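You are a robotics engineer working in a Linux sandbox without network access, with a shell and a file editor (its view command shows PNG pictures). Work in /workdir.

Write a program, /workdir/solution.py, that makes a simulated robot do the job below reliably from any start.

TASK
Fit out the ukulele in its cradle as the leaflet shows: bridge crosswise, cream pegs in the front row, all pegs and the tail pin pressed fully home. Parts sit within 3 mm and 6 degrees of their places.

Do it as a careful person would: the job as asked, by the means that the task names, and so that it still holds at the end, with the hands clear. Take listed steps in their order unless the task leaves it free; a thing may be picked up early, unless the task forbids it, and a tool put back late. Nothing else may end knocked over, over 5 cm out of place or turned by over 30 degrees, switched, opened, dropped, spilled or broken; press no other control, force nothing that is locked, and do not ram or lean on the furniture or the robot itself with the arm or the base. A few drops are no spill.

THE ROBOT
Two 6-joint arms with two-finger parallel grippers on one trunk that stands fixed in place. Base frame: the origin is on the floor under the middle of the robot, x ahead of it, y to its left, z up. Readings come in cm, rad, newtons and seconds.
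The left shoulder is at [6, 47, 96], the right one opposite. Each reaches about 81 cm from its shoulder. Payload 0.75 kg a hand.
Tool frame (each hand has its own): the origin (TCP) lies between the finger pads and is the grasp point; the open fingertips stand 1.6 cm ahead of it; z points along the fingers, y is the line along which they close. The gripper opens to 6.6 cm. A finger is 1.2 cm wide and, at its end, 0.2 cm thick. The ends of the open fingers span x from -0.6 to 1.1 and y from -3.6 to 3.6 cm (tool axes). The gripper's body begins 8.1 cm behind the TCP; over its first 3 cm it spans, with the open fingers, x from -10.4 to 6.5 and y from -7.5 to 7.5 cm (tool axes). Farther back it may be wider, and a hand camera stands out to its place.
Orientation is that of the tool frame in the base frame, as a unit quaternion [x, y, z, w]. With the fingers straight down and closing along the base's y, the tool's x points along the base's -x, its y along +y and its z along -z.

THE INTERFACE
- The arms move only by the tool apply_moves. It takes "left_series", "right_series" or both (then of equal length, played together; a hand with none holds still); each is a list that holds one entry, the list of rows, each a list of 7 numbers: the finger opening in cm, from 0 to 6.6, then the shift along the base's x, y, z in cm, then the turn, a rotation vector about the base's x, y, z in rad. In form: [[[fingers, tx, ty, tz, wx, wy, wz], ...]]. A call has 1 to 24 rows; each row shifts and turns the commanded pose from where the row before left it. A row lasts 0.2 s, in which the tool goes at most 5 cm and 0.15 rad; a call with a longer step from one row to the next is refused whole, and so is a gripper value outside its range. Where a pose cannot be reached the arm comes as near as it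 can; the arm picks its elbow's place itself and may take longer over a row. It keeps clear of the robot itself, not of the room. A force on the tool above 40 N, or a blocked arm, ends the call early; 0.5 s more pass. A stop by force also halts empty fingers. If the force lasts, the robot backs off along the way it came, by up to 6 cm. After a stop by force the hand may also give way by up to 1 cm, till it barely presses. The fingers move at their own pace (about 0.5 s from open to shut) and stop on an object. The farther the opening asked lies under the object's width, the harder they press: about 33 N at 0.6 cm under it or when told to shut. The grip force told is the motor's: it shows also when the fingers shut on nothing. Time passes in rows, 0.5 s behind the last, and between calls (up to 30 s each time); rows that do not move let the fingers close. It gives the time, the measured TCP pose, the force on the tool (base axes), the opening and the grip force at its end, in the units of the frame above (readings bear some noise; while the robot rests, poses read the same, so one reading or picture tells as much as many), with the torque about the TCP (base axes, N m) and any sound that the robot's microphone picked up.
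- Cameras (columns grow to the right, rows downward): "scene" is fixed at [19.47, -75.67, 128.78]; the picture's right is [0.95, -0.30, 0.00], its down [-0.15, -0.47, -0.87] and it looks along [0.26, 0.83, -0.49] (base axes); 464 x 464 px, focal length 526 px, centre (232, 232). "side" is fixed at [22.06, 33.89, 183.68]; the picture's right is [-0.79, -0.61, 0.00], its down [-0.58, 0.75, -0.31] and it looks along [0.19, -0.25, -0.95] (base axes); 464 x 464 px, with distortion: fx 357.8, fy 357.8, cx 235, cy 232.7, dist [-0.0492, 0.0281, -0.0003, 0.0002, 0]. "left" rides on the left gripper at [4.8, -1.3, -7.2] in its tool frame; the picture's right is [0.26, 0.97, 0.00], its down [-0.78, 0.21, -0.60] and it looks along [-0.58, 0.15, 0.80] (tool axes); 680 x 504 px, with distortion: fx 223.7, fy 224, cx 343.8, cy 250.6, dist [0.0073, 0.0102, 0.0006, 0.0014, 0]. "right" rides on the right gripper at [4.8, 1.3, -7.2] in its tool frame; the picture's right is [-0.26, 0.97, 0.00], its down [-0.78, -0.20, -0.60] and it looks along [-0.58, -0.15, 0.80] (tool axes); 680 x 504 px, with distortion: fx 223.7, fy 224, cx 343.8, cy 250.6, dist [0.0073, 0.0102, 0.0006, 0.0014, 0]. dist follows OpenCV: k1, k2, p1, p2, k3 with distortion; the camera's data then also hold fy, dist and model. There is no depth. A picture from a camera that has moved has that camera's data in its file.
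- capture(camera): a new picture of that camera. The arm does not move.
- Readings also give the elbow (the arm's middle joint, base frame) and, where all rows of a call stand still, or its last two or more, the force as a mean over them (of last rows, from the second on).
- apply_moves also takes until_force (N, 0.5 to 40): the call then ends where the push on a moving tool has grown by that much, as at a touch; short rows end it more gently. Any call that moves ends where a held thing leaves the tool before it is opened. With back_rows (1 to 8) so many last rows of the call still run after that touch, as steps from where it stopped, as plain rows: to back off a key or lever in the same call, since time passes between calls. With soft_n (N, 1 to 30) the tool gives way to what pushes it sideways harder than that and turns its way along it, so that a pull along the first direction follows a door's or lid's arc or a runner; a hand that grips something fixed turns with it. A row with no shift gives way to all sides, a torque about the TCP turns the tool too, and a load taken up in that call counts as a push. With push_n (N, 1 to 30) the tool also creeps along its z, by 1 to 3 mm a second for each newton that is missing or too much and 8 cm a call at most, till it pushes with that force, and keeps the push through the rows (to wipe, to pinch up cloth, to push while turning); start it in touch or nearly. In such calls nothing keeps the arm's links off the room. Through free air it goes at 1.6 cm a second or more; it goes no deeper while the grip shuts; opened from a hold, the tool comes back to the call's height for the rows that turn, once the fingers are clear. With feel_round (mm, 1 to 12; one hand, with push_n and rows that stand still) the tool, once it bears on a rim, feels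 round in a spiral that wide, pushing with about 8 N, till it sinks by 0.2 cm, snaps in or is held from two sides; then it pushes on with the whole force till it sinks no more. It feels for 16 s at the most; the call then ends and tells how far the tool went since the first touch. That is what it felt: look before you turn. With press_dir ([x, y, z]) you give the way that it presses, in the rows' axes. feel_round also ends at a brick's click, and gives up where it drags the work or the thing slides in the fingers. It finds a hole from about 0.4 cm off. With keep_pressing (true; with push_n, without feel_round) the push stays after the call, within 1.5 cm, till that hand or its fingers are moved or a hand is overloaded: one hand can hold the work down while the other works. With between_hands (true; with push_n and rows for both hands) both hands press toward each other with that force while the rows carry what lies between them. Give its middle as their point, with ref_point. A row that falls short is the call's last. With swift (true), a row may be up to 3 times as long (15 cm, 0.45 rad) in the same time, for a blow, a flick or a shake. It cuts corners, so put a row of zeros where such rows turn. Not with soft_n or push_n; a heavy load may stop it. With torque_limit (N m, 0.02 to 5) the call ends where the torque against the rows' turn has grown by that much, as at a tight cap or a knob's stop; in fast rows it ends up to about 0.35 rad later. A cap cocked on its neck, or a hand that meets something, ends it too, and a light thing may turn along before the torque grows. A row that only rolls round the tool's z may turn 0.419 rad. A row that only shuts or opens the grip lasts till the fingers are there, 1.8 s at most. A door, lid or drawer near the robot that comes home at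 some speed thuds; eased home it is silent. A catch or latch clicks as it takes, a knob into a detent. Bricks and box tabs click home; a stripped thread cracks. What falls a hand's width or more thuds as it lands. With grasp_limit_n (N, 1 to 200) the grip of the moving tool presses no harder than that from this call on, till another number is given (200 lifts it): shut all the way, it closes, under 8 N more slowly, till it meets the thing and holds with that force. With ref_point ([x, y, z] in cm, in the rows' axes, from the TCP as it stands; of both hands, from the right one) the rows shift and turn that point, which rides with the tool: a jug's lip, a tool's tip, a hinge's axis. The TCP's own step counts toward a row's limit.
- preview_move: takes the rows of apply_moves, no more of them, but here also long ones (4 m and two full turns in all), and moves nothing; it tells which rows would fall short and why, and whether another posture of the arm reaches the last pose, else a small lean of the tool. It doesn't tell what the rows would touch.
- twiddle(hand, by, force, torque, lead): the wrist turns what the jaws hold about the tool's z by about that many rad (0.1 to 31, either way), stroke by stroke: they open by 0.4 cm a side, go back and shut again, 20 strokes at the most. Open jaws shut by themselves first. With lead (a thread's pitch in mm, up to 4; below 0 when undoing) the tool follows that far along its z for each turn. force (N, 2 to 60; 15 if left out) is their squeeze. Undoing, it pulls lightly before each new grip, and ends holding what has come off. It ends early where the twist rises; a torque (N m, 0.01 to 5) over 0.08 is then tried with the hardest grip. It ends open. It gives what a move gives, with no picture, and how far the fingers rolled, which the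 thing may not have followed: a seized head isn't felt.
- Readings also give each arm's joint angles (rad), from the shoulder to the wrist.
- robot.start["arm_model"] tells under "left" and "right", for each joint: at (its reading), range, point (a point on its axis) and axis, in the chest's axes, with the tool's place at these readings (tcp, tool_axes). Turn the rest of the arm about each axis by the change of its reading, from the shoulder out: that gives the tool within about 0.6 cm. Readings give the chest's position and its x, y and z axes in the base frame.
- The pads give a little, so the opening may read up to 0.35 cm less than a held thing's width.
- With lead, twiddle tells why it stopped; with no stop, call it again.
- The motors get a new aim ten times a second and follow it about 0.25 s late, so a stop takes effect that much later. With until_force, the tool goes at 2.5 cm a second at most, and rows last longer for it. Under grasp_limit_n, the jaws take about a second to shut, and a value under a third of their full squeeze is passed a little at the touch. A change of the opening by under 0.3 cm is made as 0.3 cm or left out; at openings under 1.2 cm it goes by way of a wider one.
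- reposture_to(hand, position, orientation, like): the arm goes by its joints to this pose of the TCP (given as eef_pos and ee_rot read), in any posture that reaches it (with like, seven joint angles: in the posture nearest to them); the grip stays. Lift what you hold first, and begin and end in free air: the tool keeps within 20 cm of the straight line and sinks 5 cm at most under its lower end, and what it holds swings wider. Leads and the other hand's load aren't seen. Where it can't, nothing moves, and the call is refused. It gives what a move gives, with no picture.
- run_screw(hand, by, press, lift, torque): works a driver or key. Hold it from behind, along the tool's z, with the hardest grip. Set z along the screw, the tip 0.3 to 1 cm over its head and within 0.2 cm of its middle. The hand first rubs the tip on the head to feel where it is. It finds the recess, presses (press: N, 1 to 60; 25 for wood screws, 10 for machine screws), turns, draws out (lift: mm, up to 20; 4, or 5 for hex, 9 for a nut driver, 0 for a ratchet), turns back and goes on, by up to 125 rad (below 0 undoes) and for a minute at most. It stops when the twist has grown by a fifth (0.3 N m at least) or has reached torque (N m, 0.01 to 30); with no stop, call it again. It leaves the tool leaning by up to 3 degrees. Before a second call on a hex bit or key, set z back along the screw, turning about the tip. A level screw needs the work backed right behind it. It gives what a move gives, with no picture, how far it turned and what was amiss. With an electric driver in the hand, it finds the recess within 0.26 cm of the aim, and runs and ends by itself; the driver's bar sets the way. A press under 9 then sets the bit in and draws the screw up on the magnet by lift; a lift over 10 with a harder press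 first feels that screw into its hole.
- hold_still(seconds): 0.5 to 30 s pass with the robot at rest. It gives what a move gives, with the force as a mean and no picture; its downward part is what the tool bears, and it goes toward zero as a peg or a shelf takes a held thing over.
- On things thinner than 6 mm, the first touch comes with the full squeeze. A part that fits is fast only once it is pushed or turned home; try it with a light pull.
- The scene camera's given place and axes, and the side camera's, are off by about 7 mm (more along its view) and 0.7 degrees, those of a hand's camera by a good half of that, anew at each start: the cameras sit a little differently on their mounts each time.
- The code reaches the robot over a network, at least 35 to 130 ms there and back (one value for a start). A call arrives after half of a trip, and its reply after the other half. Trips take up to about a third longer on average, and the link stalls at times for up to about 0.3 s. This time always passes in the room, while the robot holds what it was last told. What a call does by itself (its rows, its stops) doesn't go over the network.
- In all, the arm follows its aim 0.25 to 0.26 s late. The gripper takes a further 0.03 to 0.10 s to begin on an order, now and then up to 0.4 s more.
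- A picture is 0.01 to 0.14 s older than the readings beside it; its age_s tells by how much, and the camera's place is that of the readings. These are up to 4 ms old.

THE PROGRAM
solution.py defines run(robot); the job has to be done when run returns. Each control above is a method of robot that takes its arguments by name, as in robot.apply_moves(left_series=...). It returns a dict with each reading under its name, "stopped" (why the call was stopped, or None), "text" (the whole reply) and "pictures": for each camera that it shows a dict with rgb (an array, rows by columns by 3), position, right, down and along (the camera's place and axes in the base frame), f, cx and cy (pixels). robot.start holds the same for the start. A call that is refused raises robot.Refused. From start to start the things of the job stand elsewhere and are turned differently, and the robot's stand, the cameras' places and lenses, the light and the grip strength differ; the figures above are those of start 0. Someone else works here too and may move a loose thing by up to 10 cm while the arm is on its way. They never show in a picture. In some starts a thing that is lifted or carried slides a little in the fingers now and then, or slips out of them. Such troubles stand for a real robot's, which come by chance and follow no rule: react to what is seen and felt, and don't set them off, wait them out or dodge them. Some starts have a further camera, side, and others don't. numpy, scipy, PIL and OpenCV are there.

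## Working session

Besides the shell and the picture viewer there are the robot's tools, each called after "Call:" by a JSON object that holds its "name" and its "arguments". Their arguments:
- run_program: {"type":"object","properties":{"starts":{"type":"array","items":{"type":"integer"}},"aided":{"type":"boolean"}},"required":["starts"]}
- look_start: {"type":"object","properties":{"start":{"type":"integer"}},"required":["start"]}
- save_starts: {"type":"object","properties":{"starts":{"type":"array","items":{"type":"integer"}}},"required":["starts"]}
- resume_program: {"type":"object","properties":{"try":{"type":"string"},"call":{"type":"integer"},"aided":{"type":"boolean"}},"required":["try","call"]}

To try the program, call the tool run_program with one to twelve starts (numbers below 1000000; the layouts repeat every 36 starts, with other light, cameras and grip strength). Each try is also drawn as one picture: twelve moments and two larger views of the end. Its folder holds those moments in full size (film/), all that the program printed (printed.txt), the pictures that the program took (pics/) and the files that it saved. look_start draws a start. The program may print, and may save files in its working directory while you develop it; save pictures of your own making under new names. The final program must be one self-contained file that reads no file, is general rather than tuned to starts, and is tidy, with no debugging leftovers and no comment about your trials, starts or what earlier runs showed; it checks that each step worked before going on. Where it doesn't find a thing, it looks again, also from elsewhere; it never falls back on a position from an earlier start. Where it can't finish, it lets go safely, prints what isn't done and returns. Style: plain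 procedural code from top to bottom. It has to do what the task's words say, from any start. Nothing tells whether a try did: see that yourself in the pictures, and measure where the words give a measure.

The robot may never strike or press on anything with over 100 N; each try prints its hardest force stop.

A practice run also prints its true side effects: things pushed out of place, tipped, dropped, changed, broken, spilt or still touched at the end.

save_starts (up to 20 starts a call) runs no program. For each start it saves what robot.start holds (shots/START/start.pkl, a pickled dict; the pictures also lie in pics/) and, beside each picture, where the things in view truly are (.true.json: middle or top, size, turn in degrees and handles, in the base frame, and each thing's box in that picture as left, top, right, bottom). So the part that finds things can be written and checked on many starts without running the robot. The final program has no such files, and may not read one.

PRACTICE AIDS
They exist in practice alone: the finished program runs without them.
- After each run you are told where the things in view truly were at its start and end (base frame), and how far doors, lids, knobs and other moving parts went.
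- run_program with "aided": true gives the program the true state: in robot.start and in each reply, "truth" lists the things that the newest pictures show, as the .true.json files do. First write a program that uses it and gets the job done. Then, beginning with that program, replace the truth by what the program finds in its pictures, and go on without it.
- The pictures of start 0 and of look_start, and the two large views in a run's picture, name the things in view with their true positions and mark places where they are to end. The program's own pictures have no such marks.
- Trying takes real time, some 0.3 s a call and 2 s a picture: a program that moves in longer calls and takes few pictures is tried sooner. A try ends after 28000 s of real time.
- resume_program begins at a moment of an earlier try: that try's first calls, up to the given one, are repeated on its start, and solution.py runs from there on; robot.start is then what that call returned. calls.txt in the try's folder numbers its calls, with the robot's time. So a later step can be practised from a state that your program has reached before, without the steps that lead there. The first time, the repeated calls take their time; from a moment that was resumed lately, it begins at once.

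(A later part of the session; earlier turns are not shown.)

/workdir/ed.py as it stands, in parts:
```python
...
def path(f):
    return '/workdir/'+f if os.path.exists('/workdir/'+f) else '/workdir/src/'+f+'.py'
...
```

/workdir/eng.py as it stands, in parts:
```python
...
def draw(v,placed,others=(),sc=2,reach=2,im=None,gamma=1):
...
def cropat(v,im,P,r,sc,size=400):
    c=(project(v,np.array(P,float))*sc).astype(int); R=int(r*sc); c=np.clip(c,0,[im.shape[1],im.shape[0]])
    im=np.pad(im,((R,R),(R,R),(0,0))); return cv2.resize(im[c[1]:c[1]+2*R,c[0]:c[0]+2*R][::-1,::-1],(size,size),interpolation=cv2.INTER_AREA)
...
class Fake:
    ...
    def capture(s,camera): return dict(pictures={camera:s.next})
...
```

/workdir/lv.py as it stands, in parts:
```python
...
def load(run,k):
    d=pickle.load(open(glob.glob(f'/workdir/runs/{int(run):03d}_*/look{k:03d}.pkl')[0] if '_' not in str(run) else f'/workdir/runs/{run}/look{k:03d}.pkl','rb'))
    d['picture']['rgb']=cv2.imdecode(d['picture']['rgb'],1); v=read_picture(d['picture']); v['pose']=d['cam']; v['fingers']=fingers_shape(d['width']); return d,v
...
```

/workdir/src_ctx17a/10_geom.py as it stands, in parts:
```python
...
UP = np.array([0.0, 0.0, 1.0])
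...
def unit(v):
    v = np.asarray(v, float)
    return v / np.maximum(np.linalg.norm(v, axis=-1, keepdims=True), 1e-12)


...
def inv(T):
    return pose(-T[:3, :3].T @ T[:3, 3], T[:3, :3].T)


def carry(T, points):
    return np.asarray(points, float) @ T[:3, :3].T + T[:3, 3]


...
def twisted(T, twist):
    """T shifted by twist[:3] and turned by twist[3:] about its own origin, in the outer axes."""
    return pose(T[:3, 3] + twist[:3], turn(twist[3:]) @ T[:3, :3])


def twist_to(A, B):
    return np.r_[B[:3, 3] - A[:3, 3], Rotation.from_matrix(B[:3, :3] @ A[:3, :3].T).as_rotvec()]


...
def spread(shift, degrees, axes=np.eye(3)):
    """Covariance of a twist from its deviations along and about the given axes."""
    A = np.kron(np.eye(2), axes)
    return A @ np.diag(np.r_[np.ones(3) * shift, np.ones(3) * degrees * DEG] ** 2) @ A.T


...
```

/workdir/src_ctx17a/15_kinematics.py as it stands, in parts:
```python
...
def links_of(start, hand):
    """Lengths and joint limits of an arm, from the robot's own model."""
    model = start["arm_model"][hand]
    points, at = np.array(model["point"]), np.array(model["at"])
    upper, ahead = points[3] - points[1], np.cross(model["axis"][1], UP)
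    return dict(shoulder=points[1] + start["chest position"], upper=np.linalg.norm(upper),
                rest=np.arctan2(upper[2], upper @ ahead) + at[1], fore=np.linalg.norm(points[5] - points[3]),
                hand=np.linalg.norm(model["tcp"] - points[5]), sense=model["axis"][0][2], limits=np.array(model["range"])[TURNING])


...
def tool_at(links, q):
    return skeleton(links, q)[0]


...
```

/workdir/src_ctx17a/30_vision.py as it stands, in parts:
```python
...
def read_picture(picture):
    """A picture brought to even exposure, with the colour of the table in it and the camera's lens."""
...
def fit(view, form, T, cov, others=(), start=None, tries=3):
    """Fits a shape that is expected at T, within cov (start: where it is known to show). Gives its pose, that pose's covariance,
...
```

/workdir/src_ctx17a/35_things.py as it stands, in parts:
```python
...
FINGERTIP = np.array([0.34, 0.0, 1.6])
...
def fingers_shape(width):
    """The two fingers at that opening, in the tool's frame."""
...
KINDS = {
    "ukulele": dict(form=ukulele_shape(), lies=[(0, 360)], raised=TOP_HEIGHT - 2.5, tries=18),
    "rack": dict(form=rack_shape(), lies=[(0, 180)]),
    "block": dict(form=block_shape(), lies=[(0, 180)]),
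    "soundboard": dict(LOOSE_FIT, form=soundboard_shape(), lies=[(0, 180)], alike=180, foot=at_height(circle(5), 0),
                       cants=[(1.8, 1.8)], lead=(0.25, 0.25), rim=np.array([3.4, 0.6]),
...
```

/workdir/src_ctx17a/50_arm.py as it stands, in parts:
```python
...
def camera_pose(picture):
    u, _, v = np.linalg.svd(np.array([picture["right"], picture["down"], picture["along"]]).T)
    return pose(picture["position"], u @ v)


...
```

```bash
cd /workdir && cat > t94.py <<'E'
from lv import *
import re,os
rows=[]
for d in sorted(glob.glob('/workdir/runs/0[34]*_start*')):
    if not os.path.exists(d+'/log.txt') or not os.path.exists(d+'/sends.pkl'): continue
    L=open(d+'/log.txt').read().split('\n')
    try: SE=pickle.load(open(d+'/sends.pkl','rb')); MO=pickle.load(open(d+'/moves.pkl','rb'))
    except Exception: continue
    for i,l in enumerate(L):
        m=re.match(r'(\d+) pick (medallion \d) (True|False) (\w+) cost (\S+) w 2.8 tilt (\S+) (\w+)',l)
        if not m or 'see_held' not in L[i-1]: continue
        ok=m[3]=='True'; k=int(m[1])-ok; hand=m[4]; name=m[2]
        D=pickle.load(open(d+'/look%03d.pkl'%k,'rb'))
        links=[x for x in MO if x['hand']==hand][0]['links']
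        S=[s for s in SE if s[0]==k+1 and s[1]==hand]
        j=[n for n,s in enumerate(S) if s[4]==3 and n and np.allclose(s[2],S[n-1][2])]
        if not j or name not in D['after']: continue
        err=twist_to(tool_at(links,D['q']),D['after'][hand]); P=D['after'][name]
        def rel(q):
            T=twisted(tool_at(links,q),err); y=unit(T[:3,1]*[1,1,0]); f=np.cross(UP,y); f=f*np.sign(f@-T[:3,0]) 
            tips=carry(T,np.array([[-0.165,0,1.6],[0.84,0,1.6]]))-P[:3,3]
            return tips@f, tips@y, tips[:,2], np.degrees(np.arcsin(T[:3,2]@f)), np.degrees(np.arcsin(T[2,1]))
        a=rel(S[j[0]-1][3]); b=rel(S[j[0]][3])
        seen=''
        if ok:
            E=pickle.load(open(d+'/look%03d.pkl'%(k+1),'rb'))['after']
            T=inv(E[name])@E[hand]; y=unit(T[:3,1]*[1,1,0]); f=np.cross(UP,y); f=f*np.sign(f@-T[:3,0]); tips=carry(T,np.array([[-0.165,0,1.6],[0.84,0,1.6]]))
            seen='seen fwd %+.2f %+.2f z %.2f %.2f'%(*(tips@f),*tips[:,2])
        print(d[14:],hand[0],'OK ' if ok else 'BAD','n%d'%j[0],'tilt %3.0f skew %+3.0f'%a[3:],'fwd %+.2f %+.2f'%tuple(a[0]),'side %+.2f'%a[1].mean(),'z %.2f %.2f'%tuple(a[2]),seen)
E
python3 t94.py | sort -k6,6n | cut -c1-130
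```

```text
038_start231 r OK  n3 tilt  15 skew  +0 fwd +0.53 -0.44 side +0.02 z 0.90 0.64 seen fwd +0.60 -0.38 z 0.85 0.62
046_start303 r OK  n3 tilt  15 skew  -0 fwd +0.69 -0.28 side -0.02 z 1.03 0.76 seen fwd +0.67 -0.30 z 1.00 0.76
038_start231 r OK  n1 tilt  16 skew  -0 fwd +0.56 -0.41 side +0.01 z 0.94 0.67 seen fwd +0.57 -0.40 z 0.80 0.54
038_start231 r OK  n2 tilt  16 skew  -0 fwd +0.65 -0.32 side -0.10 z 1.02 0.75 seen fwd +0.66 -0.31 z 1.06 0.81
038_start231 r OK  n2 tilt  16 skew  -1 fwd +0.57 -0.39 side +0.02 z 1.06 0.78 seen fwd +0.67 -0.29 z 1.05 0.78
031_start104 l OK  n3 tilt  20 skew  +0 fwd +0.60 -0.35 side +0.17 z 1.08 0.73 seen fwd +0.64 -0.31 z 1.19 0.87
031_start109 l OK  n1 tilt  20 skew  -0 fwd +0.65 -0.29 side -0.10 z 0.95 0.61 seen fwd +0.63 -0.32 z 0.99 0.67
031_start116 l OK  n1 tilt  20 skew  -0 fwd +0.61 -0.33 side -0.07 z 1.06 0.72 seen fwd +0.58 -0.37 z 1.15 0.81
037_start218 l OK  n1 tilt  20 skew  -0 fwd +0.64 -0.31 side -0.02 z 1.02 0.67 seen fwd +0.69 -0.26 z 1.18 0.86
037_start224 l OK  n1 tilt  20 skew  +0 fwd +0.57 -0.38 side -0.04 z 0.95 0.60 seen fwd +0.50 -0.45 z 0.98 0.66
037_start239 l OK  n1 tilt  20 skew  -0 fwd +0.60 -0.34 side -0.01 z 1.02 0.68 seen fwd +0.69 -0.26 z 1.12 0.79
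037_start248 l OK  n1 tilt  20 skew  +0 fwd +0.60 -0.35 side +0.03 z 1.07 0.73 seen fwd +0.49 -0.45 z 1.00 0.66
037_start249 l OK  n1 tilt  20 skew  +0 fwd +0.56 -0.38 side +0.03 z 1.12 0.78 seen fwd +0.46 -0.49 z 1.06 0.73
038_start220 l OK  n1 tilt  20 skew  +0 fwd +0.52 -0.42 side -0.01 z 0.89 0.55 seen fwd +0.52 -0.43 z 0.80 0.46
038_start231 r OK  n1 tilt  20 skew  -0 fwd +0.51 -0.44 side +0.04 z 0.95 0.61 seen fwd +0.59 -0.36 z 0.91 0.58
040_start284 l OK  n1 tilt  20 skew  -0 fwd +0.62 -0.32 side -0.17 z 1.03 0.69 seen fwd +0.52 -0.43 z 1.04 0.71
040_start285 l OK  n3 tilt  20 skew  -0 fwd +0.56 -0.39 side +0.01 z 0.95 0.60 seen fwd +0.71 -0.24 z 0.94 0.61
044_start290 l OK  n1 tilt  20 skew  +0 fwd +0.68 -0.26 side -0.08 z 1.04 0.69 seen fwd +0.68 -0.27 z 1.12 0.80
044_start296 l OK  n1 tilt  20 skew  -0 fwd +0.60 -0.34 side +0.00 z 1.12 0.78 seen fwd +0.59 -0.36 z 1.20 0.86
036_start209 l OK  n2 tilt  25 skew  -0 fwd +0.69 -0.22 side -0.10 z 1.03 0.60 seen fwd +0.59 -0.34 z 1.10 0.70
037_start216 l OK  n1 tilt  25 skew  +0 fwd +0.70 -0.21 side -0.07 z 1.04 0.61 seen fwd +0.56 -0.36 z 1.00 0.59
037_start217 l OK  n1 tilt  25 skew  -0 fwd +0.54 -0.37 side -0.11 z 1.10 0.67 seen fwd +0.40 -0.52 z 1.08 0.66
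037_start229 l OK  n1 tilt  25 skew  -0 fwd +0.64 -0.27 side -0.12 z 1.06 0.64 seen fwd +0.56 -0.36 z 1.08 0.67
037_start232 l OK  n4 tilt  25 skew  +0 fwd +0.61 -0.30 side +0.00 z 0.95 0.53 seen fwd +0.67 -0.24 z 0.95 0.54
040_start281 l OK  n1 tilt  25 skew  +0 fwd +0.58 -0.33 side -0.01 z 0.98 0.56 seen fwd +0.57 -0.35 z 1.04 0.64
044_start288 l OK  n1 tilt  25 skew  +0 fwd +0.64 -0.27 side -0.08 z 0.99 0.56 seen fwd +0.49 -0.42 z 0.94 0.52
044_start289 l OK  n1 tilt  25 skew  -0 fwd +0.53 -0.38 side -0.06 z 1.12 0.69 seen fwd +0.45 -0.46 z 1.11 0.69
046_start301 l BAD n1 tilt  25 skew  -0 fwd +0.68 -0.23 side -0.02 z 1.07 0.64 
046_start301 l OK  n1 tilt  25 skew  -0 fwd +0.61 -0.30 side +0.09 z 1.04 0.61 seen fwd +0.60 -0.31 z 1.20 0.79
046_start304 l OK  n1 tilt  25 skew  -0 fwd +0.70 -0.22 side +0.02 z 1.08 0.66 seen fwd +0.71 -0.21 z 1.03 0.62
038_start231 r OK  n1 tilt  26 skew  -0 fwd +0.61 -0.30 side -0.08 z 0.92 0.48 seen fwd +0.70 -0.21 z 0.96 0.52
031_start100 r OK  n1 tilt  30 skew  -0 fwd +0.55 -0.33 side -0.14 z 1.03 0.53 seen fwd +0.52 -0.35 z 1.17 0.67
031_start135 l OK  n1 tilt  30 skew  -0 fwd +0.59 -0.28 side -0.08 z 0.95 0.45 seen fwd +0.52 -0.35 z 0.90 0.40
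036_start207 l OK  n4 tilt  30 skew  -0 fwd +0.82 -0.05 side -0.05 z 1.15 0.64 seen fwd +0.71 -0.16 z 1.21 0.71
037_start218 l OK  n2 tilt  30 skew  +0 fwd +0.62 -0.26 side +0.08 z 0.99 0.49 seen fwd +0.63 -0.24 z 0.98 0.49
037_start243 l OK  n1 tilt  30 skew  -0 fwd +0.62 -0.25 side -0.18 z 1.08 0.58 seen fwd +0.55 -0.32 z 1.17 0.68
040_start276 r OK  n1 tilt  30 skew  +0 fwd +0.70 -0.17 side -0.11 z 1.20 0.69 seen fwd +0.66 -0.21 z 1.22 0.71
040_start279 l OK  n2 tilt  30 skew  -0 fwd +0.63 -0.24 side +0.03 z 1.12 0.62 seen fwd +0.61 -0.27 z 1.21 0.72
044_start287 r OK  n1 tilt  30 skew  -0 fwd +0.63 -0.24 side -0.04 z 1.14 0.64 seen fwd +0.64 -0.24 z 1.21 0.72
046_start307 r OK  n1 tilt  30 skew  -0 fwd +0.59 -0.28 side +0.02 z 1.16 0.66 seen fwd +0.59 -0.28 z 1.30 0.80
046_start308 r OK  n1 tilt  30 skew  -0 fwd +0.58 -0.29 side -0.12 z 1.13 0.63 seen fwd +0.52 -0.36 z 1.11 0.61
040_start272 l OK  n1 tilt  33 skew  -0 fwd +0.64 -0.20 side +0.04 z 1.03 0.48 seen fwd +0.61 -0.21 z 1.10 0.52
031_start104 l OK  n1 tilt  35 skew  -0 fwd +0.75 -0.07 side -0.01 z 1.04 0.46 seen fwd +0.72 -0.10 z 1.11 0.53
031_start109 l OK  n2 tilt  35 skew  +0 fwd +0.69 -0.13 side +0.04 z 1.17 0.59 seen fwd +0.53 -0.29 z 1.29 0.72
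031_start116 l OK  n1 tilt  35 skew  +0 fwd +0.65 -0.17 side +0.13 z 1.20 0.62 seen fwd +0.62 -0.19 z 1.19 0.61
031_start142 r OK  n1 tilt  35 skew  -0 fwd +0.63 -0.19 side -0.06 z 1.16 0.58 seen fwd +0.61 -0.21 z 1.18 0.60
036_start200 l OK  n3 tilt  35 skew  +0 fwd +0.67 -0.15 side +0.09 z 1.08 0.50 seen fwd +0.58 -0.25 z 1.08 0.50
036_start201 l OK  n1 tilt  35 skew  +0 fwd +0.62 -0.21 side +0.07 z 1.02 0.44 seen fwd +0.57 -0.25 z 0.96 0.38
036_start202 l OK  n1 tilt  35 skew  -0 fwd +0.51 -0.32 side -0.13 z 1.07 0.49 seen fwd +0.43 -0.39 z 0.89 0.31
036_start203 l OK  n1 tilt  35 skew  +0 fwd +0.61 -0.21 side -0.00 z 1.10 0.52 seen fwd +0.61 -0.22 z 1.07 0.49
036_start203 l OK  n1 tilt  35 skew  -0 fwd +0.54 -0.28 side -0.00 z 0.98 0.41 seen fwd +0.58 -0.24 z 0.97 0.40
036_start204 r OK  n1 tilt  35 skew  -0 fwd +0.49 -0.33 side -0.05 z 1.25 0.67 seen fwd +0.51 -0.31 z 1.23 0.65
036_start205 r BAD n2 tilt  35 skew  +0 fwd +0.69 -0.13 side +0.00 z 1.17 0.59 
036_start205 r OK  n1 tilt  35 skew  -0 fwd +0.75 -0.08 side -0.07 z 1.14 0.56 seen fwd +0.69 -0.14 z 1.18 0.60
036_start206 l OK  n4 tilt  35 skew  -0 fwd +0.68 -0.14 side -0.11 z 1.06 0.49 seen fwd +0.57 -0.25 z 1.05 0.46
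037_start216 l OK  n1 tilt  35 skew  +0 fwd +0.63 -0.19 side +0.09 z 1.05 0.47 seen fwd +0.55 -0.28 z 0.96 0.40
037_start217 l OK  n1 tilt  35 skew  -0 fwd +0.65 -0.17 side -0.10 z 1.18 0.60 seen fwd +0.51 -0.32 z 1.13 0.55
037_start229 l OK  n1 tilt  35 skew  +0 fwd +0.65 -0.17 side +0.02 z 1.05 0.47 seen fwd +0.61 -0.20 z 0.95 0.37
037_start232 l OK  n1 tilt  35 skew  -0 fwd +0.58 -0.24 side -0.08 z 1.07 0.49 seen fwd +0.47 -0.36 z 1.11 0.55
037_start248 l OK  n2 tilt  35 skew  +0 fwd +0.55 -0.27 side +0.01 z 1.10 0.52 seen fwd +0.47 -0.36 z 1.17 0.61
038_start219 r OK  n1 tilt  35 skew  +0 fwd +0.52 -0.31 side -0.07 z 1.13 0.55 seen fwd +0.57 -0.25 z 1.20 0.63
038_start220 r OK  n2 tilt  35 skew  +0 fwd +0.50 -0.33 side +0.05 z 1.01 0.43 seen fwd +0.52 -0.31 z 1.00 0.44
038_start222 r OK  n1 tilt  35 skew  -0 fwd +0.67 -0.15 side -0.05 z 1.06 0.48 seen fwd +0.79 -0.04 z 1.05 0.47
038_start227 l OK  n1 tilt  35 skew  +0 fwd +0.65 -0.18 side +0.07 z 1.18 0.61 seen fwd +0.62 -0.22 z 1.04 0.48
038_start228 l OK  n3 tilt  35 skew  +0 fwd +0.55 -0.27 side +0.02 z 1.09 0.52 seen fwd +0.57 -0.25 z 1.08 0.50
038_start233 l OK  n2 tilt  35 skew  +0 fwd +0.63 -0.20 side +0.04 z 1.17 0.59 seen fwd +0.57 -0.25 z 1.18 0.60
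039_start256 l OK  n1 tilt  35 skew  -0 fwd +0.66 -0.17 side -0.11 z 1.18 0.61 seen fwd +0.70 -0.12 z 1.19 0.62
039_start258 r OK  n1 tilt  35 skew  +0 fwd +0.67 -0.15 side -0.02 z 1.02 0.45 seen fwd +0.69 -0.13 z 0.97 0.40
039_start261 l OK  n1 tilt  35 skew  -0 fwd +0.53 -0.29 side -0.09 z 1.20 0.62 seen fwd +0.54 -0.29 z 1.21 0.64
039_start263 l OK  n3 tilt  35 skew  +0 fwd +0.54 -0.28 side +0.06 z 0.98 0.41 seen fwd +0.60 -0.22 z 1.02 0.44
039_start264 l OK  n2 tilt  35 skew  +0 fwd +0.67 -0.15 side +0.08 z 1.22 0.65 seen fwd +0.70 -0.14 z 1.17 0.61
039_start266 l OK  n1 tilt  35 skew  +0 fwd +0.65 -0.17 side +0.16 z 1.09 0.52 seen fwd +0.57 -0.26 z 1.06 0.48
039_start269 l OK  n1 tilt  35 skew  +0 fwd +0.71 -0.11 side -0.13 z 1.14 0.56 seen fwd +0.60 -0.22 z 1.20 0.63
039_start270 l OK  n2 tilt  35 skew  +0 fwd +0.65 -0.17 side -0.05 z 1.10 0.52 seen fwd +0.49 -0.33 z 1.13 0.54
039_start271 r OK  n2 tilt  35 skew  -0 fwd +0.61 -0.22 side -0.05 z 1.13 0.55 seen fwd +0.61 -0.21 z 1.19 0.61
040_start272 l OK  n1 tilt  35 skew  +0 fwd +0.53 -0.30 side -0.07 z 1.14 0.57 seen fwd +0.33 -0.49 z 1.30 0.73
040_start273 l OK  n1 tilt  35 skew  -0 fwd +0.66 -0.16 side +0.04 z 1.15 0.58 seen fwd +0.60 -0.23 z 1.11 0.54
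040_start275 l OK  n1 tilt  35 skew  +0 fwd +0.80 -0.03 side -0.01 z 1.15 0.58 seen fwd +0.73 -0.09 z 1.08 0.50
040_start275 l OK  n2 tilt  35 skew  -0 fwd +0.67 -0.15 side -0.08 z 1.11 0.54 seen fwd +0.55 -0.27 z 1.01 0.42
040_start277 l OK  n1 tilt  35 skew  -0 fwd +0.63 -0.19 side -0.14 z 1.16 0.59 seen fwd +0.48 -0.34 z 1.11 0.54
040_start278 r OK  n2 tilt  35 skew  +0 fwd +0.57 -0.25 side +0.05 z 1.09 0.51 seen fwd +0.53 -0.29 z 1.11 0.53
040_start285 l OK  n1 tilt  35 skew  +0 fwd +0.51 -0.31 side +0.02 z 1.13 0.55 seen fwd +0.63 -0.20 z 1.17 0.60
044_start286 r OK  n1 tilt  35 skew  -0 fwd +0.64 -0.19 side -0.09 z 1.02 0.45 seen fwd +0.61 -0.21 z 1.23 0.65
044_start288 l OK  n1 tilt  35 skew  +1 fwd +0.73 -0.10 side +0.11 z 1.11 0.53 seen fwd +0.59 -0.24 z 1.13 0.56
044_start289 l OK  n1 tilt  35 skew  +0 fwd +0.64 -0.18 side -0.04 z 1.21 0.63 seen fwd +0.54 -0.28 z 1.28 0.71
044_start289 l OK  n1 tilt  35 skew  -0 fwd +0.69 -0.14 side +0.04 z 1.19 0.62 seen fwd +0.69 -0.14 z 1.25 0.68
044_start290 l OK  n1 tilt  35 skew  -0 fwd +0.68 -0.14 side -0.03 z 1.11 0.53 seen fwd +0.70 -0.13 z 1.19 0.63
044_start291 r OK  n4 tilt  35 skew  -0 fwd +0.70 -0.12 side -0.20 z 1.30 0.72 seen fwd +0.67 -0.15 z 1.32 0.74
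044_start292 r OK  n3 tilt  35 skew  +0 fwd +0.66 -0.16 side +0.11 z 1.20 0.61 seen fwd +0.62 -0.20 z 1.21 0.63
044_start294 r OK  n1 tilt  35 skew  -0 fwd +0.60 -0.22 side +0.13 z 1.17 0.59 seen fwd +0.55 -0.26 z 1.08 0.50
044_start295 l OK  n1 tilt  35 skew  -0 fwd +0.58 -0.24 side +0.03 z 1.08 0.50 seen fwd +0.55 -0.28 z 1.09 0.52
044_start296 l OK  n1 tilt  35 skew  +0 fwd +0.62 -0.20 side +0.00 z 1.19 0.61 seen fwd +0.71 -0.12 z 1.17 0.60
046_start299 l OK  n1 tilt  35 skew  +0 fwd +0.65 -0.18 side +0.06 z 1.23 0.66 seen fwd +0.55 -0.27 z 1.14 0.55
046_start300 l OK  n1 tilt  35 skew  +0 fwd +0.69 -0.14 side -0.06 z 1.16 0.59 seen fwd +0.61 -0.21 z 1.03 0.45
046_start301 l OK  n1 tilt  35 skew  +0 fwd +0.63 -0.19 side +0.10 z 1.10 0.52 seen fwd +0.63 -0.18 z 1.17 0.58
046_start304 l OK  n1 tilt  35 skew  +0 fwd +0.55 -0.27 side -0.03 z 1.11 0.53 seen fwd +0.58 -0.25 z 1.01 0.44
046_start305 l OK  n3 tilt  35 skew  -0 fwd +0.60 -0.22 side +0.01 z 1.09 0.51 seen fwd +0.50 -0.32 z 1.15 0.58
046_start306 l OK  n1 tilt  35 skew  +0 fwd +0.56 -0.26 side +0.14 z 1.08 0.50 seen fwd +0.44 -0.38 z 1.04 0.46
046_start309 l OK  n1 tilt  35 skew  +0 fwd +0.53 -0.29 side +0.08 z 1.07 0.49 seen fwd +0.53 -0.30 z 0.97 0.40
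037_start217 l OK  n1 tilt  36 skew  +0 fwd +0.59 -0.23 side -0.11 z 1.17 0.58 seen fwd +0.65 -0.17 z 1.07 0.50
031_start107 r OK  n1 tilt  40 skew  +0 fwd +0.64 -0.13 side +0.07 z 1.25 0.61 seen fwd +0.67 -0.11 z 1.26 0.61
031_start115 l OK  n1 tilt  40 skew  +0 fwd +0.63 -0.15 side +0.03 z 1.19 0.55 seen fwd +0.66 -0.12 z 1.25 0.62
031_start130 l OK  n1 tilt  40 skew  +0 fwd +0.67 -0.10 side -0.02 z 1.08 0.43 seen fwd +0.68 -0.09 z 1.07 0.42
031_start135 l OK  n1 tilt  40 skew  +0 fwd +0.63 -0.14 side +0.06 z 1.24 0.59 seen fwd +0.53 -0.24 z 1.18 0.55
031_start153 l OK  n1 tilt  40 skew  -0 fwd +0.61 -0.16 side +0.02 z 1.10 0.45 seen fwd +0.49 -0.28 z 1.06 0.41
036_start207 l OK  n2 tilt  40 skew  -0 fwd +0.70 -0.07 side +0.01 z 1.20 0.56 seen fwd +0.67 -0.10 z 1.24 0.60
036_start209 l OK  n2 tilt  40 skew  -0 fwd +0.58 -0.18 side -0.06 z 1.06 0.41 seen fwd +0.47 -0.29 z 0.96 0.30
036_start211 l OK  n1 tilt  40 skew  +0 fwd +0.56 -0.21 side +0.10 z 1.20 0.56 seen fwd +0.53 -0.23 z 1.14 0.49
037_start224 l OK  n1 tilt  40 skew  +0 fwd +0.55 -0.22 side +0.12 z 1.08 0.44 seen fwd +0.60 -0.18 z 1.08 0.44
037_start239 l OK  n1 tilt  40 skew  +0 fwd +0.67 -0.10 side -0.01 z 1.18 0.54 seen fwd +0.70 -0.07 z 1.26 0.62
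037_start243 l OK  n2 tilt  40 skew  +0 fwd +0.61 -0.16 side +0.15 z 1.22 0.57 seen fwd +0.74 -0.05 z 1.24 0.61
037_start249 l OK  n1 tilt  40 skew  -0 fwd +0.66 -0.11 side -0.01 z 1.09 0.44 seen fwd +0.68 -0.09 z 1.01 0.36
038_start221 l OK  n2 tilt  40 skew  +0 fwd +0.54 -0.23 side -0.02 z 1.23 0.59 seen fwd +0.21 -0.56 z 1.29 0.64
038_start223 l OK  n1 tilt  40 skew  -0 fwd +0.67 -0.10 side -0.05 z 1.11 0.46 seen fwd +0.59 -0.17 z 1.05 0.40
038_start225 l OK  n1 tilt  40 skew  +0 fwd +0.59 -0.17 side -0.07 z 1.31 0.66 seen fwd +0.56 -0.21 z 1.22 0.57
038_start226 l OK  n4 tilt  40 skew  -0 fwd +0.72 -0.05 side -0.17 z 1.05 0.40 seen fwd +0.71 -0.06 z 0.97 0.33
038_start230 l OK  n1 tilt  40 skew  +0 fwd +0.67 -0.10 side -0.03 z 1.20 0.55 seen fwd +0.58 -0.20 z 1.13 0.49
039_start257 l OK  n2 tilt  40 skew  -0 fwd +0.76 -0.01 side -0.07 z 1.21 0.57 seen fwd +0.68 -0.09 z 1.07 0.42
039_start259 l OK  n1 tilt  40 skew  +0 fwd +0.55 -0.21 side +0.04 z 1.14 0.49 seen fwd +0.52 -0.25 z 1.16 0.52
039_start262 l OK  n3 tilt  40 skew  +0 fwd +0.65 -0.12 side +0.05 z 1.19 0.55 seen fwd +0.63 -0.15 z 1.09 0.45
040_start274 l OK  n1 tilt  40 skew  +0 fwd +0.59 -0.18 side +0.09 z 1.21 0.56 seen fwd +0.60 -0.18 z 1.30 0.66
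040_start279 l OK  n1 tilt  40 skew  +0 fwd +0.63 -0.14 side +0.09 z 1.21 0.56 seen fwd +0.65 -0.13 z 1.16 0.52
040_start281 l OK  n1 tilt  40 skew  +0 fwd +0.53 -0.24 side +0.01 z 1.10 0.45 seen fwd +0.53 -0.24 z 1.14 0.50
040_start283 l OK  n1 tilt  40 skew  +0 fwd +0.54 -0.23 side +0.12 z 1.10 0.45 seen fwd +0.55 -0.23 z 1.05 0.42
040_start284 l OK  n1 tilt  40 skew  -0 fwd +0.53 -0.24 side -0.09 z 1.27 0.63 seen fwd +0.50 -0.26 z 1.28 0.63
044_start293 l OK  n1 tilt  40 skew  +0 fwd +0.56 -0.21 side +0.18 z 1.16 0.51 seen fwd +0.51 -0.27 z 1.15 0.52
044_start297 l OK  n1 tilt  40 skew  +0 fwd +0.56 -0.21 side -0.04 z 1.18 0.53 seen fwd +0.53 -0.24 z 1.22 0.57
046_start298 l OK  n2 tilt  40 skew  -0 fwd +0.60 -0.17 side +0.00 z 1.12 0.47 seen fwd +0.63 -0.14 z 1.15 0.51
031_start100 r OK  n1 tilt  45 skew  -0 fwd +0.57 -0.15 side +0.10 z 1.24 0.53 seen fwd +0.23 -0.51 z 1.49 0.80
031_start130 r OK  n1 tilt  45 skew  -0 fwd +0.59 -0.12 side -0.04 z 1.22 0.51 seen fwd +0.56 -0.16 z 1.17 0.47
031_start142 r OK  n3 tilt  45 skew  +0 fwd +0.65 -0.06 side +0.05 z 1.31 0.60 seen fwd +0.65 -0.07 z 1.30 0.60
031_start153 r OK  n1 tilt  45 skew  +0 fwd +0.64 -0.07 side -0.03 z 1.29 0.58 seen fwd +0.67 -0.05 z 1.28 0.58
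036_start201 r OK  n1 tilt  45 skew  +0 fwd +0.59 -0.13 side -0.08 z 1.22 0.51 seen fwd +0.61 -0.10 z 1.20 0.50
036_start202 r OK  n2 tilt  45 skew  +0 fwd +0.73 +0.02 side +0.05 z 1.23 0.52 seen fwd +0.77 +0.05 z 1.17 0.47
036_start204 r OK  n1 tilt  45 skew  -0 fwd +0.56 -0.15 side -0.15 z 1.17 0.46 seen fwd +0.63 -0.08 z 1.14 0.44
036_start206 r OK  n2 tilt  45 skew  -0 fwd +0.51 -0.20 side -0.06 z 1.29 0.57 seen fwd +0.56 -0.16 z 1.38 0.68
038_start219 r OK  n4 tilt  45 skew  -0 fwd +0.48 -0.23 side -0.08 z 0.83 0.12 seen fwd +0.55 -0.17 z 0.86 0.15
038_start221 r OK  n1 tilt  45 skew  -1 fwd +0.56 -0.15 side -0.13 z 1.23 0.52 seen fwd +0.66 -0.05 z 1.21 0.50
038_start225 r OK  n1 tilt  45 skew  +0 fwd +0.64 -0.07 side -0.01 z 1.12 0.41 seen fwd +0.66 -0.06 z 1.18 0.47
038_start227 r OK  n1 tilt  45 skew  -0 fwd +0.61 -0.10 side -0.07 z 1.16 0.45 seen fwd +0.66 -0.06 z 1.21 0.51
038_start228 r OK  n1 tilt  45 skew  -0 fwd +0.60 -0.11 side -0.02 z 1.14 0.43 seen fwd +0.56 -0.15 z 1.09 0.38
038_start230 r OK  n1 tilt  45 skew  -0 fwd +0.59 -0.13 side +0.04 z 1.17 0.46 seen fwd +0.47 -0.27 z 1.31 0.63
038_start233 r OK  n1 tilt  45 skew  +0 fwd +0.65 -0.06 side +0.03 z 1.25 0.54 seen fwd +0.67 -0.04 z 1.26 0.55
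039_start256 r OK  n1 tilt  45 skew  +0 fwd +0.62 -0.09 side +0.01 z 1.20 0.49 seen fwd +0.69 -0.03 z 1.22 0.51
039_start257 r OK  n1 tilt  45 skew  +0 fwd +0.48 -0.23 side -0.07 z 1.15 0.44 seen fwd +0.54 -0.18 z 1.16 0.46
039_start261 r OK  n1 tilt  45 skew  +0 fwd +0.53 -0.19 side -0.01 z 1.20 0.49 seen fwd +0.54 -0.18 z 1.19 0.49
039_start263 r OK  n1 tilt  45 skew  +0 fwd +0.62 -0.09 side +0.04 z 1.28 0.57 seen fwd +0.65 -0.08 z 1.32 0.62
039_start264 r OK  n1 tilt  45 skew  +0 fwd +0.62 -0.09 side -0.04 z 1.15 0.44 seen fwd +0.60 -0.12 z 1.10 0.40
039_start266 r OK  n1 tilt  45 skew  -0 fwd +0.66 -0.05 side -0.01 z 1.22 0.51 seen fwd +0.70 -0.02 z 1.28 0.57
039_start269 r OK  n1 tilt  45 skew  +0 fwd +0.60 -0.11 side +0.09 z 1.26 0.55 seen fwd +0.64 -0.09 z 1.22 0.52
039_start270 r OK  n1 tilt  45 skew  +0 fwd +0.66 -0.05 side -0.07 z 1.19 0.48 seen fwd +0.78 +0.06 z 1.30 0.60
039_start271 r OK  n2 tilt  45 skew  +0 fwd +0.50 -0.21 side -0.06 z 1.09 0.38 seen fwd +0.53 -0.19 z 1.20 0.50
040_start272 r OK  n1 tilt  45 skew  -0 fwd +0.59 -0.13 side -0.04 z 1.14 0.43 seen fwd +0.65 -0.05 z 1.19 0.48
040_start273 r OK  n1 tilt  45 skew  -0 fwd +0.66 -0.04 side +0.05 z 1.18 0.47 seen fwd +0.21 -0.47 z 1.32 0.58
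040_start274 r OK  n1 tilt  45 skew  +0 fwd +0.55 -0.15 side +0.06 z 1.21 0.50 seen fwd +0.56 -0.17 z 1.18 0.48
040_start276 r OK  n2 tilt  45 skew  +0 fwd +0.59 -0.12 side +0.15 z 1.12 0.41 seen fwd +0.63 -0.10 z 1.12 0.43
040_start277 r OK  n1 tilt  45 skew  +0 fwd +0.64 -0.07 side -0.02 z 1.26 0.55 seen fwd +0.37 -0.37 z 1.44 0.76
044_start286 r OK  n1 tilt  45 skew  -0 fwd +0.70 -0.01 side -0.09 z 1.09 0.38 seen fwd +0.43 -0.29 z 1.36 0.66
044_start291 r OK  n1 tilt  45 skew  -0 fwd +0.54 -0.17 side -0.08 z 1.14 0.43 seen fwd +0.52 -0.19 z 1.12 0.42
044_start293 r OK  n1 tilt  45 skew  -0 fwd +0.50 -0.21 side -0.07 z 1.13 0.43 seen fwd +0.61 -0.11 z 1.22 0.52
044_start297 r OK  n1 tilt  45 skew  -0 fwd +0.58 -0.13 side -0.02 z 1.23 0.52 seen fwd +0.55 -0.17 z 1.22 0.51
046_start299 r OK  n1 tilt  45 skew  -0 fwd +0.57 -0.14 side -0.03 z 1.17 0.46 seen fwd +0.60 -0.12 z 1.18 0.47
046_start299 r OK  n3 tilt  45 skew  +0 fwd +0.63 -0.08 side +0.03 z 1.30 0.59 seen fwd +0.67 -0.05 z 1.32 0.62
046_start300 r OK  n4 tilt  45 skew  +0 fwd +0.59 -0.12 side +0.12 z 1.18 0.47 seen fwd +0.54 -0.16 z 1.28 0.56
046_start302 r BAD n6 tilt  45 skew  -0 fwd +0.63 -0.08 side +0.07 z 1.23 0.51 
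046_start305 r OK  n1 tilt  45 skew  -0 fwd +0.62 -0.09 side +0.08 z 1.25 0.54 seen fwd +0.70 -0.03 z 1.12 0.43
046_start306 r OK  n1 tilt  45 skew  -0 fwd +0.62 -0.09 side +0.02 z 1.21 0.50 seen fwd +0.69 -0.03 z 1.27 0.56
046_start307 r OK  n4 tilt  45 skew  +0 fwd +0.56 -0.15 side +0.07 z 1.22 0.51 seen fwd +0.59 -0.13 z 1.36 0.66
046_start309 r OK  n1 tilt  45 skew  -0 fwd +0.54 -0.17 side -0.02 z 1.26 0.55 seen fwd +0.54 -0.17 z 1.33 0.63
046_start309 r OK  n1 tilt  45 skew  -0 fwd +0.63 -0.08 side -0.08 z 1.29 0.58 seen fwd +0.61 -0.10 z 1.32 0.61
038_start220 r OK  n1 tilt  46 skew  -0 fwd +0.52 -0.19 side +0.02 z 1.07 0.36 seen fwd +0.58 -0.14 z 1.10 0.40
038_start219 r OK  n1 tilt  47 skew  +0 fwd +0.65 -0.04 side -0.01 z 1.21 0.48 seen fwd +0.75 +0.04 z 1.26 0.55
044_start294 l BAD n1 tilt  47 skew  -4 fwd +0.67 -0.02 side +0.01 z 1.34 0.60 
031_start107 l OK  n1 tilt  50 skew  +0 fwd +0.66 +0.02 side +0.11 z 1.28 0.51 seen fwd +0.67 +0.02 z 1.28 0.52
031_start115 l OK  n1 tilt  50 skew  +0 fwd +0.64 -0.00 side +0.04 z 1.26 0.49 seen fwd +0.65 -0.01 z 1.31 0.55
036_start200 l OK  n1 tilt  50 skew  -0 fwd +0.62 -0.03 side -0.07 z 1.29 0.52 seen fwd +0.55 -0.10 z 1.27 0.51
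036_start205 l BAD n1 tilt  50 skew  +0 fwd +0.54 -0.11 side +0.03 z 1.27 0.50 
036_start205 l OK  n1 tilt  50 skew  -0 fwd +0.66 +0.01 side -0.09 z 1.16 0.39 seen fwd +0.64 -0.00 z 1.19 0.42
036_start211 l OK  n2 tilt  50 skew  -0 fwd +0.66 +0.01 side +0.07 z 1.18 0.41 seen fwd +0.36 -0.32 z 1.13 0.40
038_start220 l OK  n1 tilt  50 skew  +0 fwd +0.28 -0.37 side +0.11 z 1.27 0.51 seen fwd +0.10 -0.59 z 1.29 0.56
038_start222 l OK  n1 tilt  50 skew  +0 fwd +0.59 -0.05 side -0.03 z 1.15 0.38 seen fwd +0.32 -0.37 z 1.28 0.55
038_start223 l OK  n1 tilt  50 skew  +0 fwd +0.63 -0.02 side -0.06 z 1.23 0.46 seen fwd +0.62 -0.04 z 1.18 0.42
038_start226 l OK  n2 tilt  50 skew  -0 fwd +0.58 -0.07 side -0.12 z 1.12 0.35 seen fwd +0.40 -0.28 z 1.19 0.45
038_start231 l OK  n2 tilt  50 skew  +0 fwd +0.57 -0.08 side +0.01 z 1.15 0.38 seen fwd +0.29 -0.39 z 1.13 0.39
039_start258 l OK  n1 tilt  50 skew  +0 fwd +0.69 +0.04 side +0.05 z 1.22 0.45 seen fwd +0.55 -0.13 z 1.35 0.61
039_start259 l OK  n1 tilt  50 skew  -0 fwd +0.60 -0.04 side +0.04 z 1.36 0.59 seen fwd +0.52 -0.13 z 1.29 0.52
039_start262 l OK  n1 tilt  50 skew  -0 fwd +0.45 -0.20 side -0.09 z 1.28 0.51 seen fwd +0.45 -0.21 z 1.23 0.47
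040_start278 l OK  n1 tilt  50 skew  -0 fwd +0.63 -0.01 side +0.02 z 1.12 0.35 seen fwd +0.61 -0.04 z 1.15 0.38
040_start283 l OK  n1 tilt  50 skew  +0 fwd +0.52 -0.13 side +0.06 z 1.35 0.58 seen fwd +0.55 -0.12 z 1.35 0.60
044_start287 l OK  n1 tilt  50 skew  -0 fwd +0.55 -0.09 side -0.02 z 1.16 0.40 seen fwd +0.33 -0.37 z 1.24 0.52
044_start292 l OK  n1 tilt  50 skew  +0 fwd +0.60 -0.05 side +0.08 z 1.31 0.54 seen fwd +0.66 +0.02 z 1.23 0.46
044_start294 l OK  n1 tilt  50 skew  -0 fwd +0.55 -0.09 side -0.06 z 1.27 0.50 seen fwd +0.60 -0.04 z 1.27 0.50
044_start294 l OK  n1 tilt  50 skew  -0 fwd +0.59 -0.05 side +0.08 z 1.27 0.50 seen fwd +0.61 -0.05 z 1.31 0.55
044_start295 l OK  n1 tilt  50 skew  -0 fwd +0.61 -0.03 side -0.03 z 1.24 0.47 seen fwd +0.60 -0.05 z 1.25 0.48
046_start298 l OK  n1 tilt  50 skew  +0 fwd +0.63 -0.01 side +0.04 z 1.20 0.43 seen fwd +0.67 +0.01 z 1.29 0.53
046_start302 l OK  n1 tilt  50 skew  -0 fwd +0.60 -0.04 side -0.08 z 1.20 0.43 seen fwd +0.45 -0.24 z 1.25 0.51
046_start303 l OK  n1 tilt  50 skew  -0 fwd +0.61 -0.04 side +0.05 z 1.22 0.45 seen fwd +0.43 -0.24 z 1.17 0.41
046_start308 l OK  n1 tilt  50 skew  +0 fwd +0.67 +0.03 side +0.00 z 1.18 0.40 seen fwd +0.65 +0.00 z 1.11 0.34
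```

```bash
cd /workdir && cat > solution.py <<'E'
def run(robot):
    s = robot.start
    print("after shutting: width", s["right_width"], "grip", s["right_grip_force"], "force", s["right_contact_force"], s.get("heard"))
    robot.capture(camera="right")
    for k in range(3):
        r = robot.apply_moves(right_series=[[[0, 0, 0, 0, 0, 0, 0]] * 2])
        print("still: width", r["right_width"], r.get("heard"))
    robot.capture(camera="right")
E
```

```text
(no output)
```

Call:
{"name": "resume_program", "arguments": {"try": "046_start302", "call": 348}}

```text
start 302: the program ran to its end; ended at 552 s after 5 calls; force stops 0; side effects: none; picture: runs/047_start302/film.png
truly, at the start (base frame, cm): round soundboard middle [42.7, 40.7, 74.9], turned -29.0 degrees; cream bone saddle middle [39.0, 28.5, 75.4], turned -90.0 degrees; black string nut middle [42.1, 13.4, 74.9], turned 163.0 degrees; dark fretboard middle [40.2, -8.9, 75.2], turned -98.0 degrees; shell medallion middle [33.4, 7.7, 74.7], turned -108.0 degrees; shell medallion middle [32.5, 28.7, 74.7], turned 96.0 degrees; cream tuning peg middle [37.0, -30.5, 76.3], turned -90.0 degrees; cream tuning peg middle [37.0, -35.5, 76.3], turned -90.0 degrees; cream tuning peg middle [37.0, -40.5, 76.3], turned -90.0 degrees; cream tuning peg middle [37.0, -45.5, 76.3], turned -90.0 degrees; black tuning peg middle [42.5, -30.5, 76.3], turned -90.0 degrees; black tuning peg middle [42.5, -35.5, 76.3], turned -90.0 degrees; black tuning peg middle [42.5, -40.5, 76.3], turned -90.0 degrees; black tuning peg middle [42.5, -45.5, 76.3], turned -90.0 degrees; brass tail pin middle [39.7, -50.5, 76.0], turned -90.0 degrees; ukulele body middle [56.0, -10.7, 76.9], turned -90.0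 degrees
truly, at the end (base frame, cm): round soundboard middle [55.9, 7.5, 78.1], turned -87.0 degrees; cream bone saddle middle [55.9, 7.4, 79.2], turned 93.0 degrees; black string nut middle [56.1, -24.3, 78.1], turned 91.0 degrees; dark fretboard middle [56.0, -13.5, 78.2], turned -90.0 degrees; shell medallion middle [31.8, 10.6, 74.7], turned -79.0 degrees; shell medallion middle [32.5, 28.7, 74.7], turned 96.0 degrees; cream tuning peg middle [37.0, -30.5, 76.3], turned -90.0 degrees; cream tuning peg middle [37.0, -35.5, 76.3], turned -90.0 degrees; cream tuning peg middle [37.0, -40.5, 76.3], turned -90.0 degrees; cream tuning peg middle [37.0, -45.5, 76.3], turned -90.0 degrees; black tuning peg middle [42.5, -30.5, 76.3], turned -90.0 degrees; black tuning peg middle [42.5, -35.5, 76.3], turned -90.0 degrees; black tuning peg middle [42.5, -40.5, 76.3], turned -90.0 degrees; black tuning peg middle [42.5, -45.5, 76.3], turned -90.0 degrees; brass tail pin middle [55.8, 15.8, 78.0], turned 43.0 degrees; ukulele body middle [56.0, -10.7, 76.9], turned -90.0 degrees
after shutting: width 4.0 grip 0.1 force [-8.9, -8.3, 4.9] None
still: width 0.0 None
still: width 0.0 None
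still: width 0.0 None
```

```bash
cd /workdir && ls runs/047_start302/pics | tail -6; cat > t95.py <<'E'
from lv import *
import json
d,v=load('046_start302',67)
fs=sorted(glob.glob('/workdir/runs/%s/pics/*right.png'%sys.argv[1]))[-int(sys.argv[2]):]
ims=[cv2.cvtColor(d['picture']['rgb'],cv2.COLOR_RGB2BGR)]+[cv2.imread(f) for f in fs]
ims=[cv2.resize(i[::-1,::-1][150:350,220:440],None,fx=2.5,fy=2.5,interpolation=cv2.INTER_CUBIC) for i in ims]
cv2.imwrite('/workdir/v/a.png',np.hstack(ims))
SE=pickle.load(open('/workdir/runs/046_start302/sends.pkl','rb')); MO=pickle.load(open('/workdir/runs/046_start302/moves.pkl','rb'))
links=[x for x in MO if x['hand']=='right'][0]['links']
err=twist_to(tool_at(links,d['q']),d['after']['right']); P=d['after']['medallion 1']
for s in SE:
    if s[0]==68:
        T=twisted(tool_at(links,s[3]),err); print(s[4],(carry(T,FINGERTIP)-P[:3,3]).round(2),(np.degrees(s[2]-s[3])).round(2))
print(np.degrees(d['q']).round(0),T.round(2))
E
rm -f v/a.png; python3 t95.py 047_start302 2
```

```text
393_right.json
393_right.png
397_right.json
397_right.png
7 [-0.27  0.09  0.75] [-0.15 -0.2  -0.54  0.48  0.06 -0.15]
4 [-0.24  0.16  0.7 ] [-0.14 -0.33 -0.87  0.4   0.39 -0.14]
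4 [-0.22  0.4   1.  ] [-0.21 -1.64 -0.71  0.28  0.39 -0.37]
4 [-0.21  0.14  0.72] [ 0.03 -0.57 -0.15  0.28 -0.14 -0.25]
4 [-0.04  0.23  0.95] [ 0.12 -2.93  0.17  0.51  0.03 -0.4 ]
4 [-0.19  0.22  0.87] [ 0.01 -0.28 -0.38  0.49  0.31 -0.14]
3 [-0.19  0.23  0.86] [ 0.01 -0.33 -0.32  0.48  0.26 -0.14]
8 [-0.26  0.2   3.92] [ 0.01 -2.99  0.19  0.48  0.19  0.02]
8 [-0.35  0.14  6.87] [ 0.07 -2.96 -0.26 -0.1   0.44  0.34]
3 [-0.43  0.06  6.86] [ 0.05 -2.9  -0.29  0.19  0.25  0.22]
36 [  1.66 -53.13  26.47] [-0.21  0.03 -0.83 -0.11  0.27  0.29]
28 [ -2.23 -15.13  10.32] [-0.09 -0.28  0.09  0.02 -0.4  -0.08]
[ 48.  54.  66.  59.  53. -99.] [[-0.56 -0.83  0.05 31.79]
 [-0.83  0.56 -0.05 -7.39]
 [ 0.02 -0.07 -1.   85.91]
 [ 0.    0.    0.    1.  ]]
```

View /workdir/v/a.png

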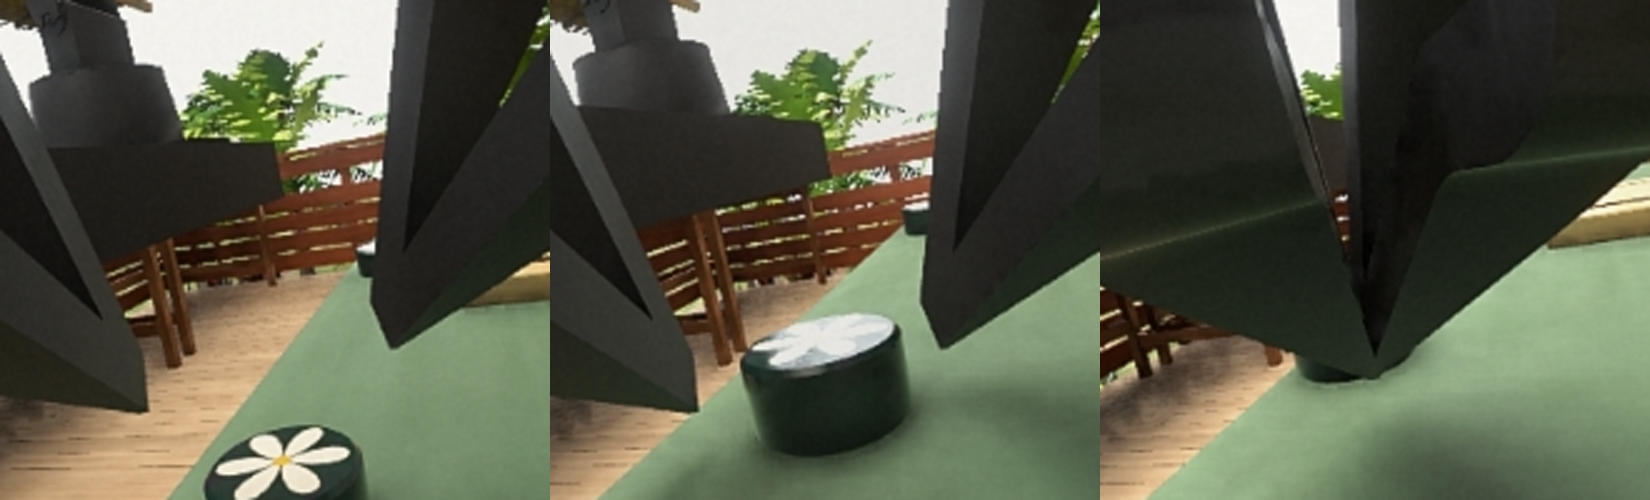

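```bash
cd /workdir && cat eng.py | head -30; cat > t96.py <<'E'
from lv import *
import json
d,v=load('046_start302',67)
mount=inv(d['after']['right'])@d['cam']
f=sys.argv[1]
j=json.load(open(f.replace('.png','.json'))); 
pic=dict(d['picture']); pic['rgb']=cv2.cvtColor(cv2.imread(f),cv2.COLOR_BGR2RGB)
for k in ('position','right','down','along'): pic[k]=j[k]
v2=read_picture(pic); 
cam=camera_pose(pic); cam0=camera_pose(d['picture'])
v2['pose']=twisted(d['cam'],twist_to(cam0,cam)); v2['fingers']=fingers_shape(float(sys.argv[2]))
A=v2['pose']@inv(mount)
P=d['after']['medallion 1']
r=fit(v2,KINDS['medallion']['form'],P,spread(0.4,[1,1,10]))
print(r['share'],r['count'],(r['pose']-P)[:3,3])
def rel(T,P):
    y=unit(T[:3,1]*[1,1,0]); f=np.cross(UP,y); f=f*np.sign(f@-T[:3,0]); tips=carry(T,np.array([[-0.165,0,1.6],[0.84,0,1.6]]))-P[:3,3]
    print('fwd',tips@f,'side',tips@y,'z',tips[:,2])
rel(A,P); rel(A,r['pose'])
im=draw(v2,[(KINDS['medallion']['form'],r['pose']),(v2['fingers'],A)],sc=4,gamma=0.8)
cv2.imwrite('/workdir/v/a.png',cv2.cvtColor(cropat(v2,im,P[:3,3]+[0,0,1],90,4,700),cv2.COLOR_RGB2BGR))
E
rm -f v/a.png; python3 t96.py runs/047_start302/pics/393_right.png 4.0
```

```text
import sys,glob,time; sys.path.insert(0,'/workdir')
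for _f in sorted(glob.glob('/workdir/src/[0-7]*.py')): exec(compile(open(_f).read(),_f,'exec'))
from dv import *
np.set_printoptions(precision=3,suppress=True,linewidth=170)
def vw(p):
    v=read_picture(p); R,t=camof(p); u,_,w=np.linalg.svd(R); v['pose']=pose(t,u@w); return v
def draw(v,placed,others=(),sc=2,reach=2,im=None,gamma=1):
    if im is None: im=cv2.resize((255*(v["rgb"]/255)**gamma).clip(0,255).astype(np.uint8),None,fx=sc,fy=sc,interpolation=cv2.INTER_CUBIC)
    s=edge_samples(v,placed,others,step=max(1.2,5/sc))
    if len(s['pixels']):
        o,q=find_edges(v,s,reach)
        for p,oo,qq in zip(s['pixels'],o,q):
            c=(0,255,255) if qq>0.25 and abs(oo)<1 else (255,0,255)
            cv2.circle(im,tuple(int(x) for x in np.round(((p+0.5)*sc-0.5)*16)),10,c,-1,cv2.LINE_AA,4)
    return im
def cropat(v,im,P,r,sc,size=400):
    c=(project(v,np.array(P,float))*sc).astype(int); R=int(r*sc); c=np.clip(c,0,[im.shape[1],im.shape[0]])
    im=np.pad(im,((R,R),(R,R),(0,0))); return cv2.resize(im[c[1]:c[1]+2*R,c[0]:c[0]+2*R][::-1,::-1],(size,size),interpolation=cv2.INTER_AREA)
def ortho2(v,xr,yr,z,s,T=np.eye(4)):
    ys=np.arange(yr[1],yr[0],-1/s); xs=np.arange(xr[1],xr[0],-1/s)
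    Y,X=np.meshgrid(ys,xs); P=carry(T,np.stack([X,Y,0*X+z],-1)); uv=project(v,P).astype(np.float32)
    uv[carry(inv(v['pose']),P)[...,2]<0.5]=-9
    return cv2.remap(v['rgb'],uv,None,cv2.INTER_CUBIC).clip(0,255).astype(np.uint8)
from scipy.spatial import cKDTree
def ba(build,P,free,items,reaches=(4,3,2,2),psig=0.5,say=True,eps=0.02):
    """items: list of dict(view, T, cov, others, [tie]); build(P)->shape (or build(P,item)). Refines P and each T."""
    P=dict(P); P0=dict(P); n=len(free)
    for it in items: it.setdefault('T0',it['T'].copy())
    for reach in reaches:
        H=np.eye(n)/psig**2; g=np.array([(P0[k]-P[k])/psig**2 for k in free]); keep=[]; res=[]
0.5827325904603996 80 [-0.074  0.234 -0.212]
fwd [ 0.637 -0.072] side [0.033 0.033] z [1.255 0.544]
fwd [ 0.395 -0.315] side [0.07 0.07] z [1.467 0.756]
```

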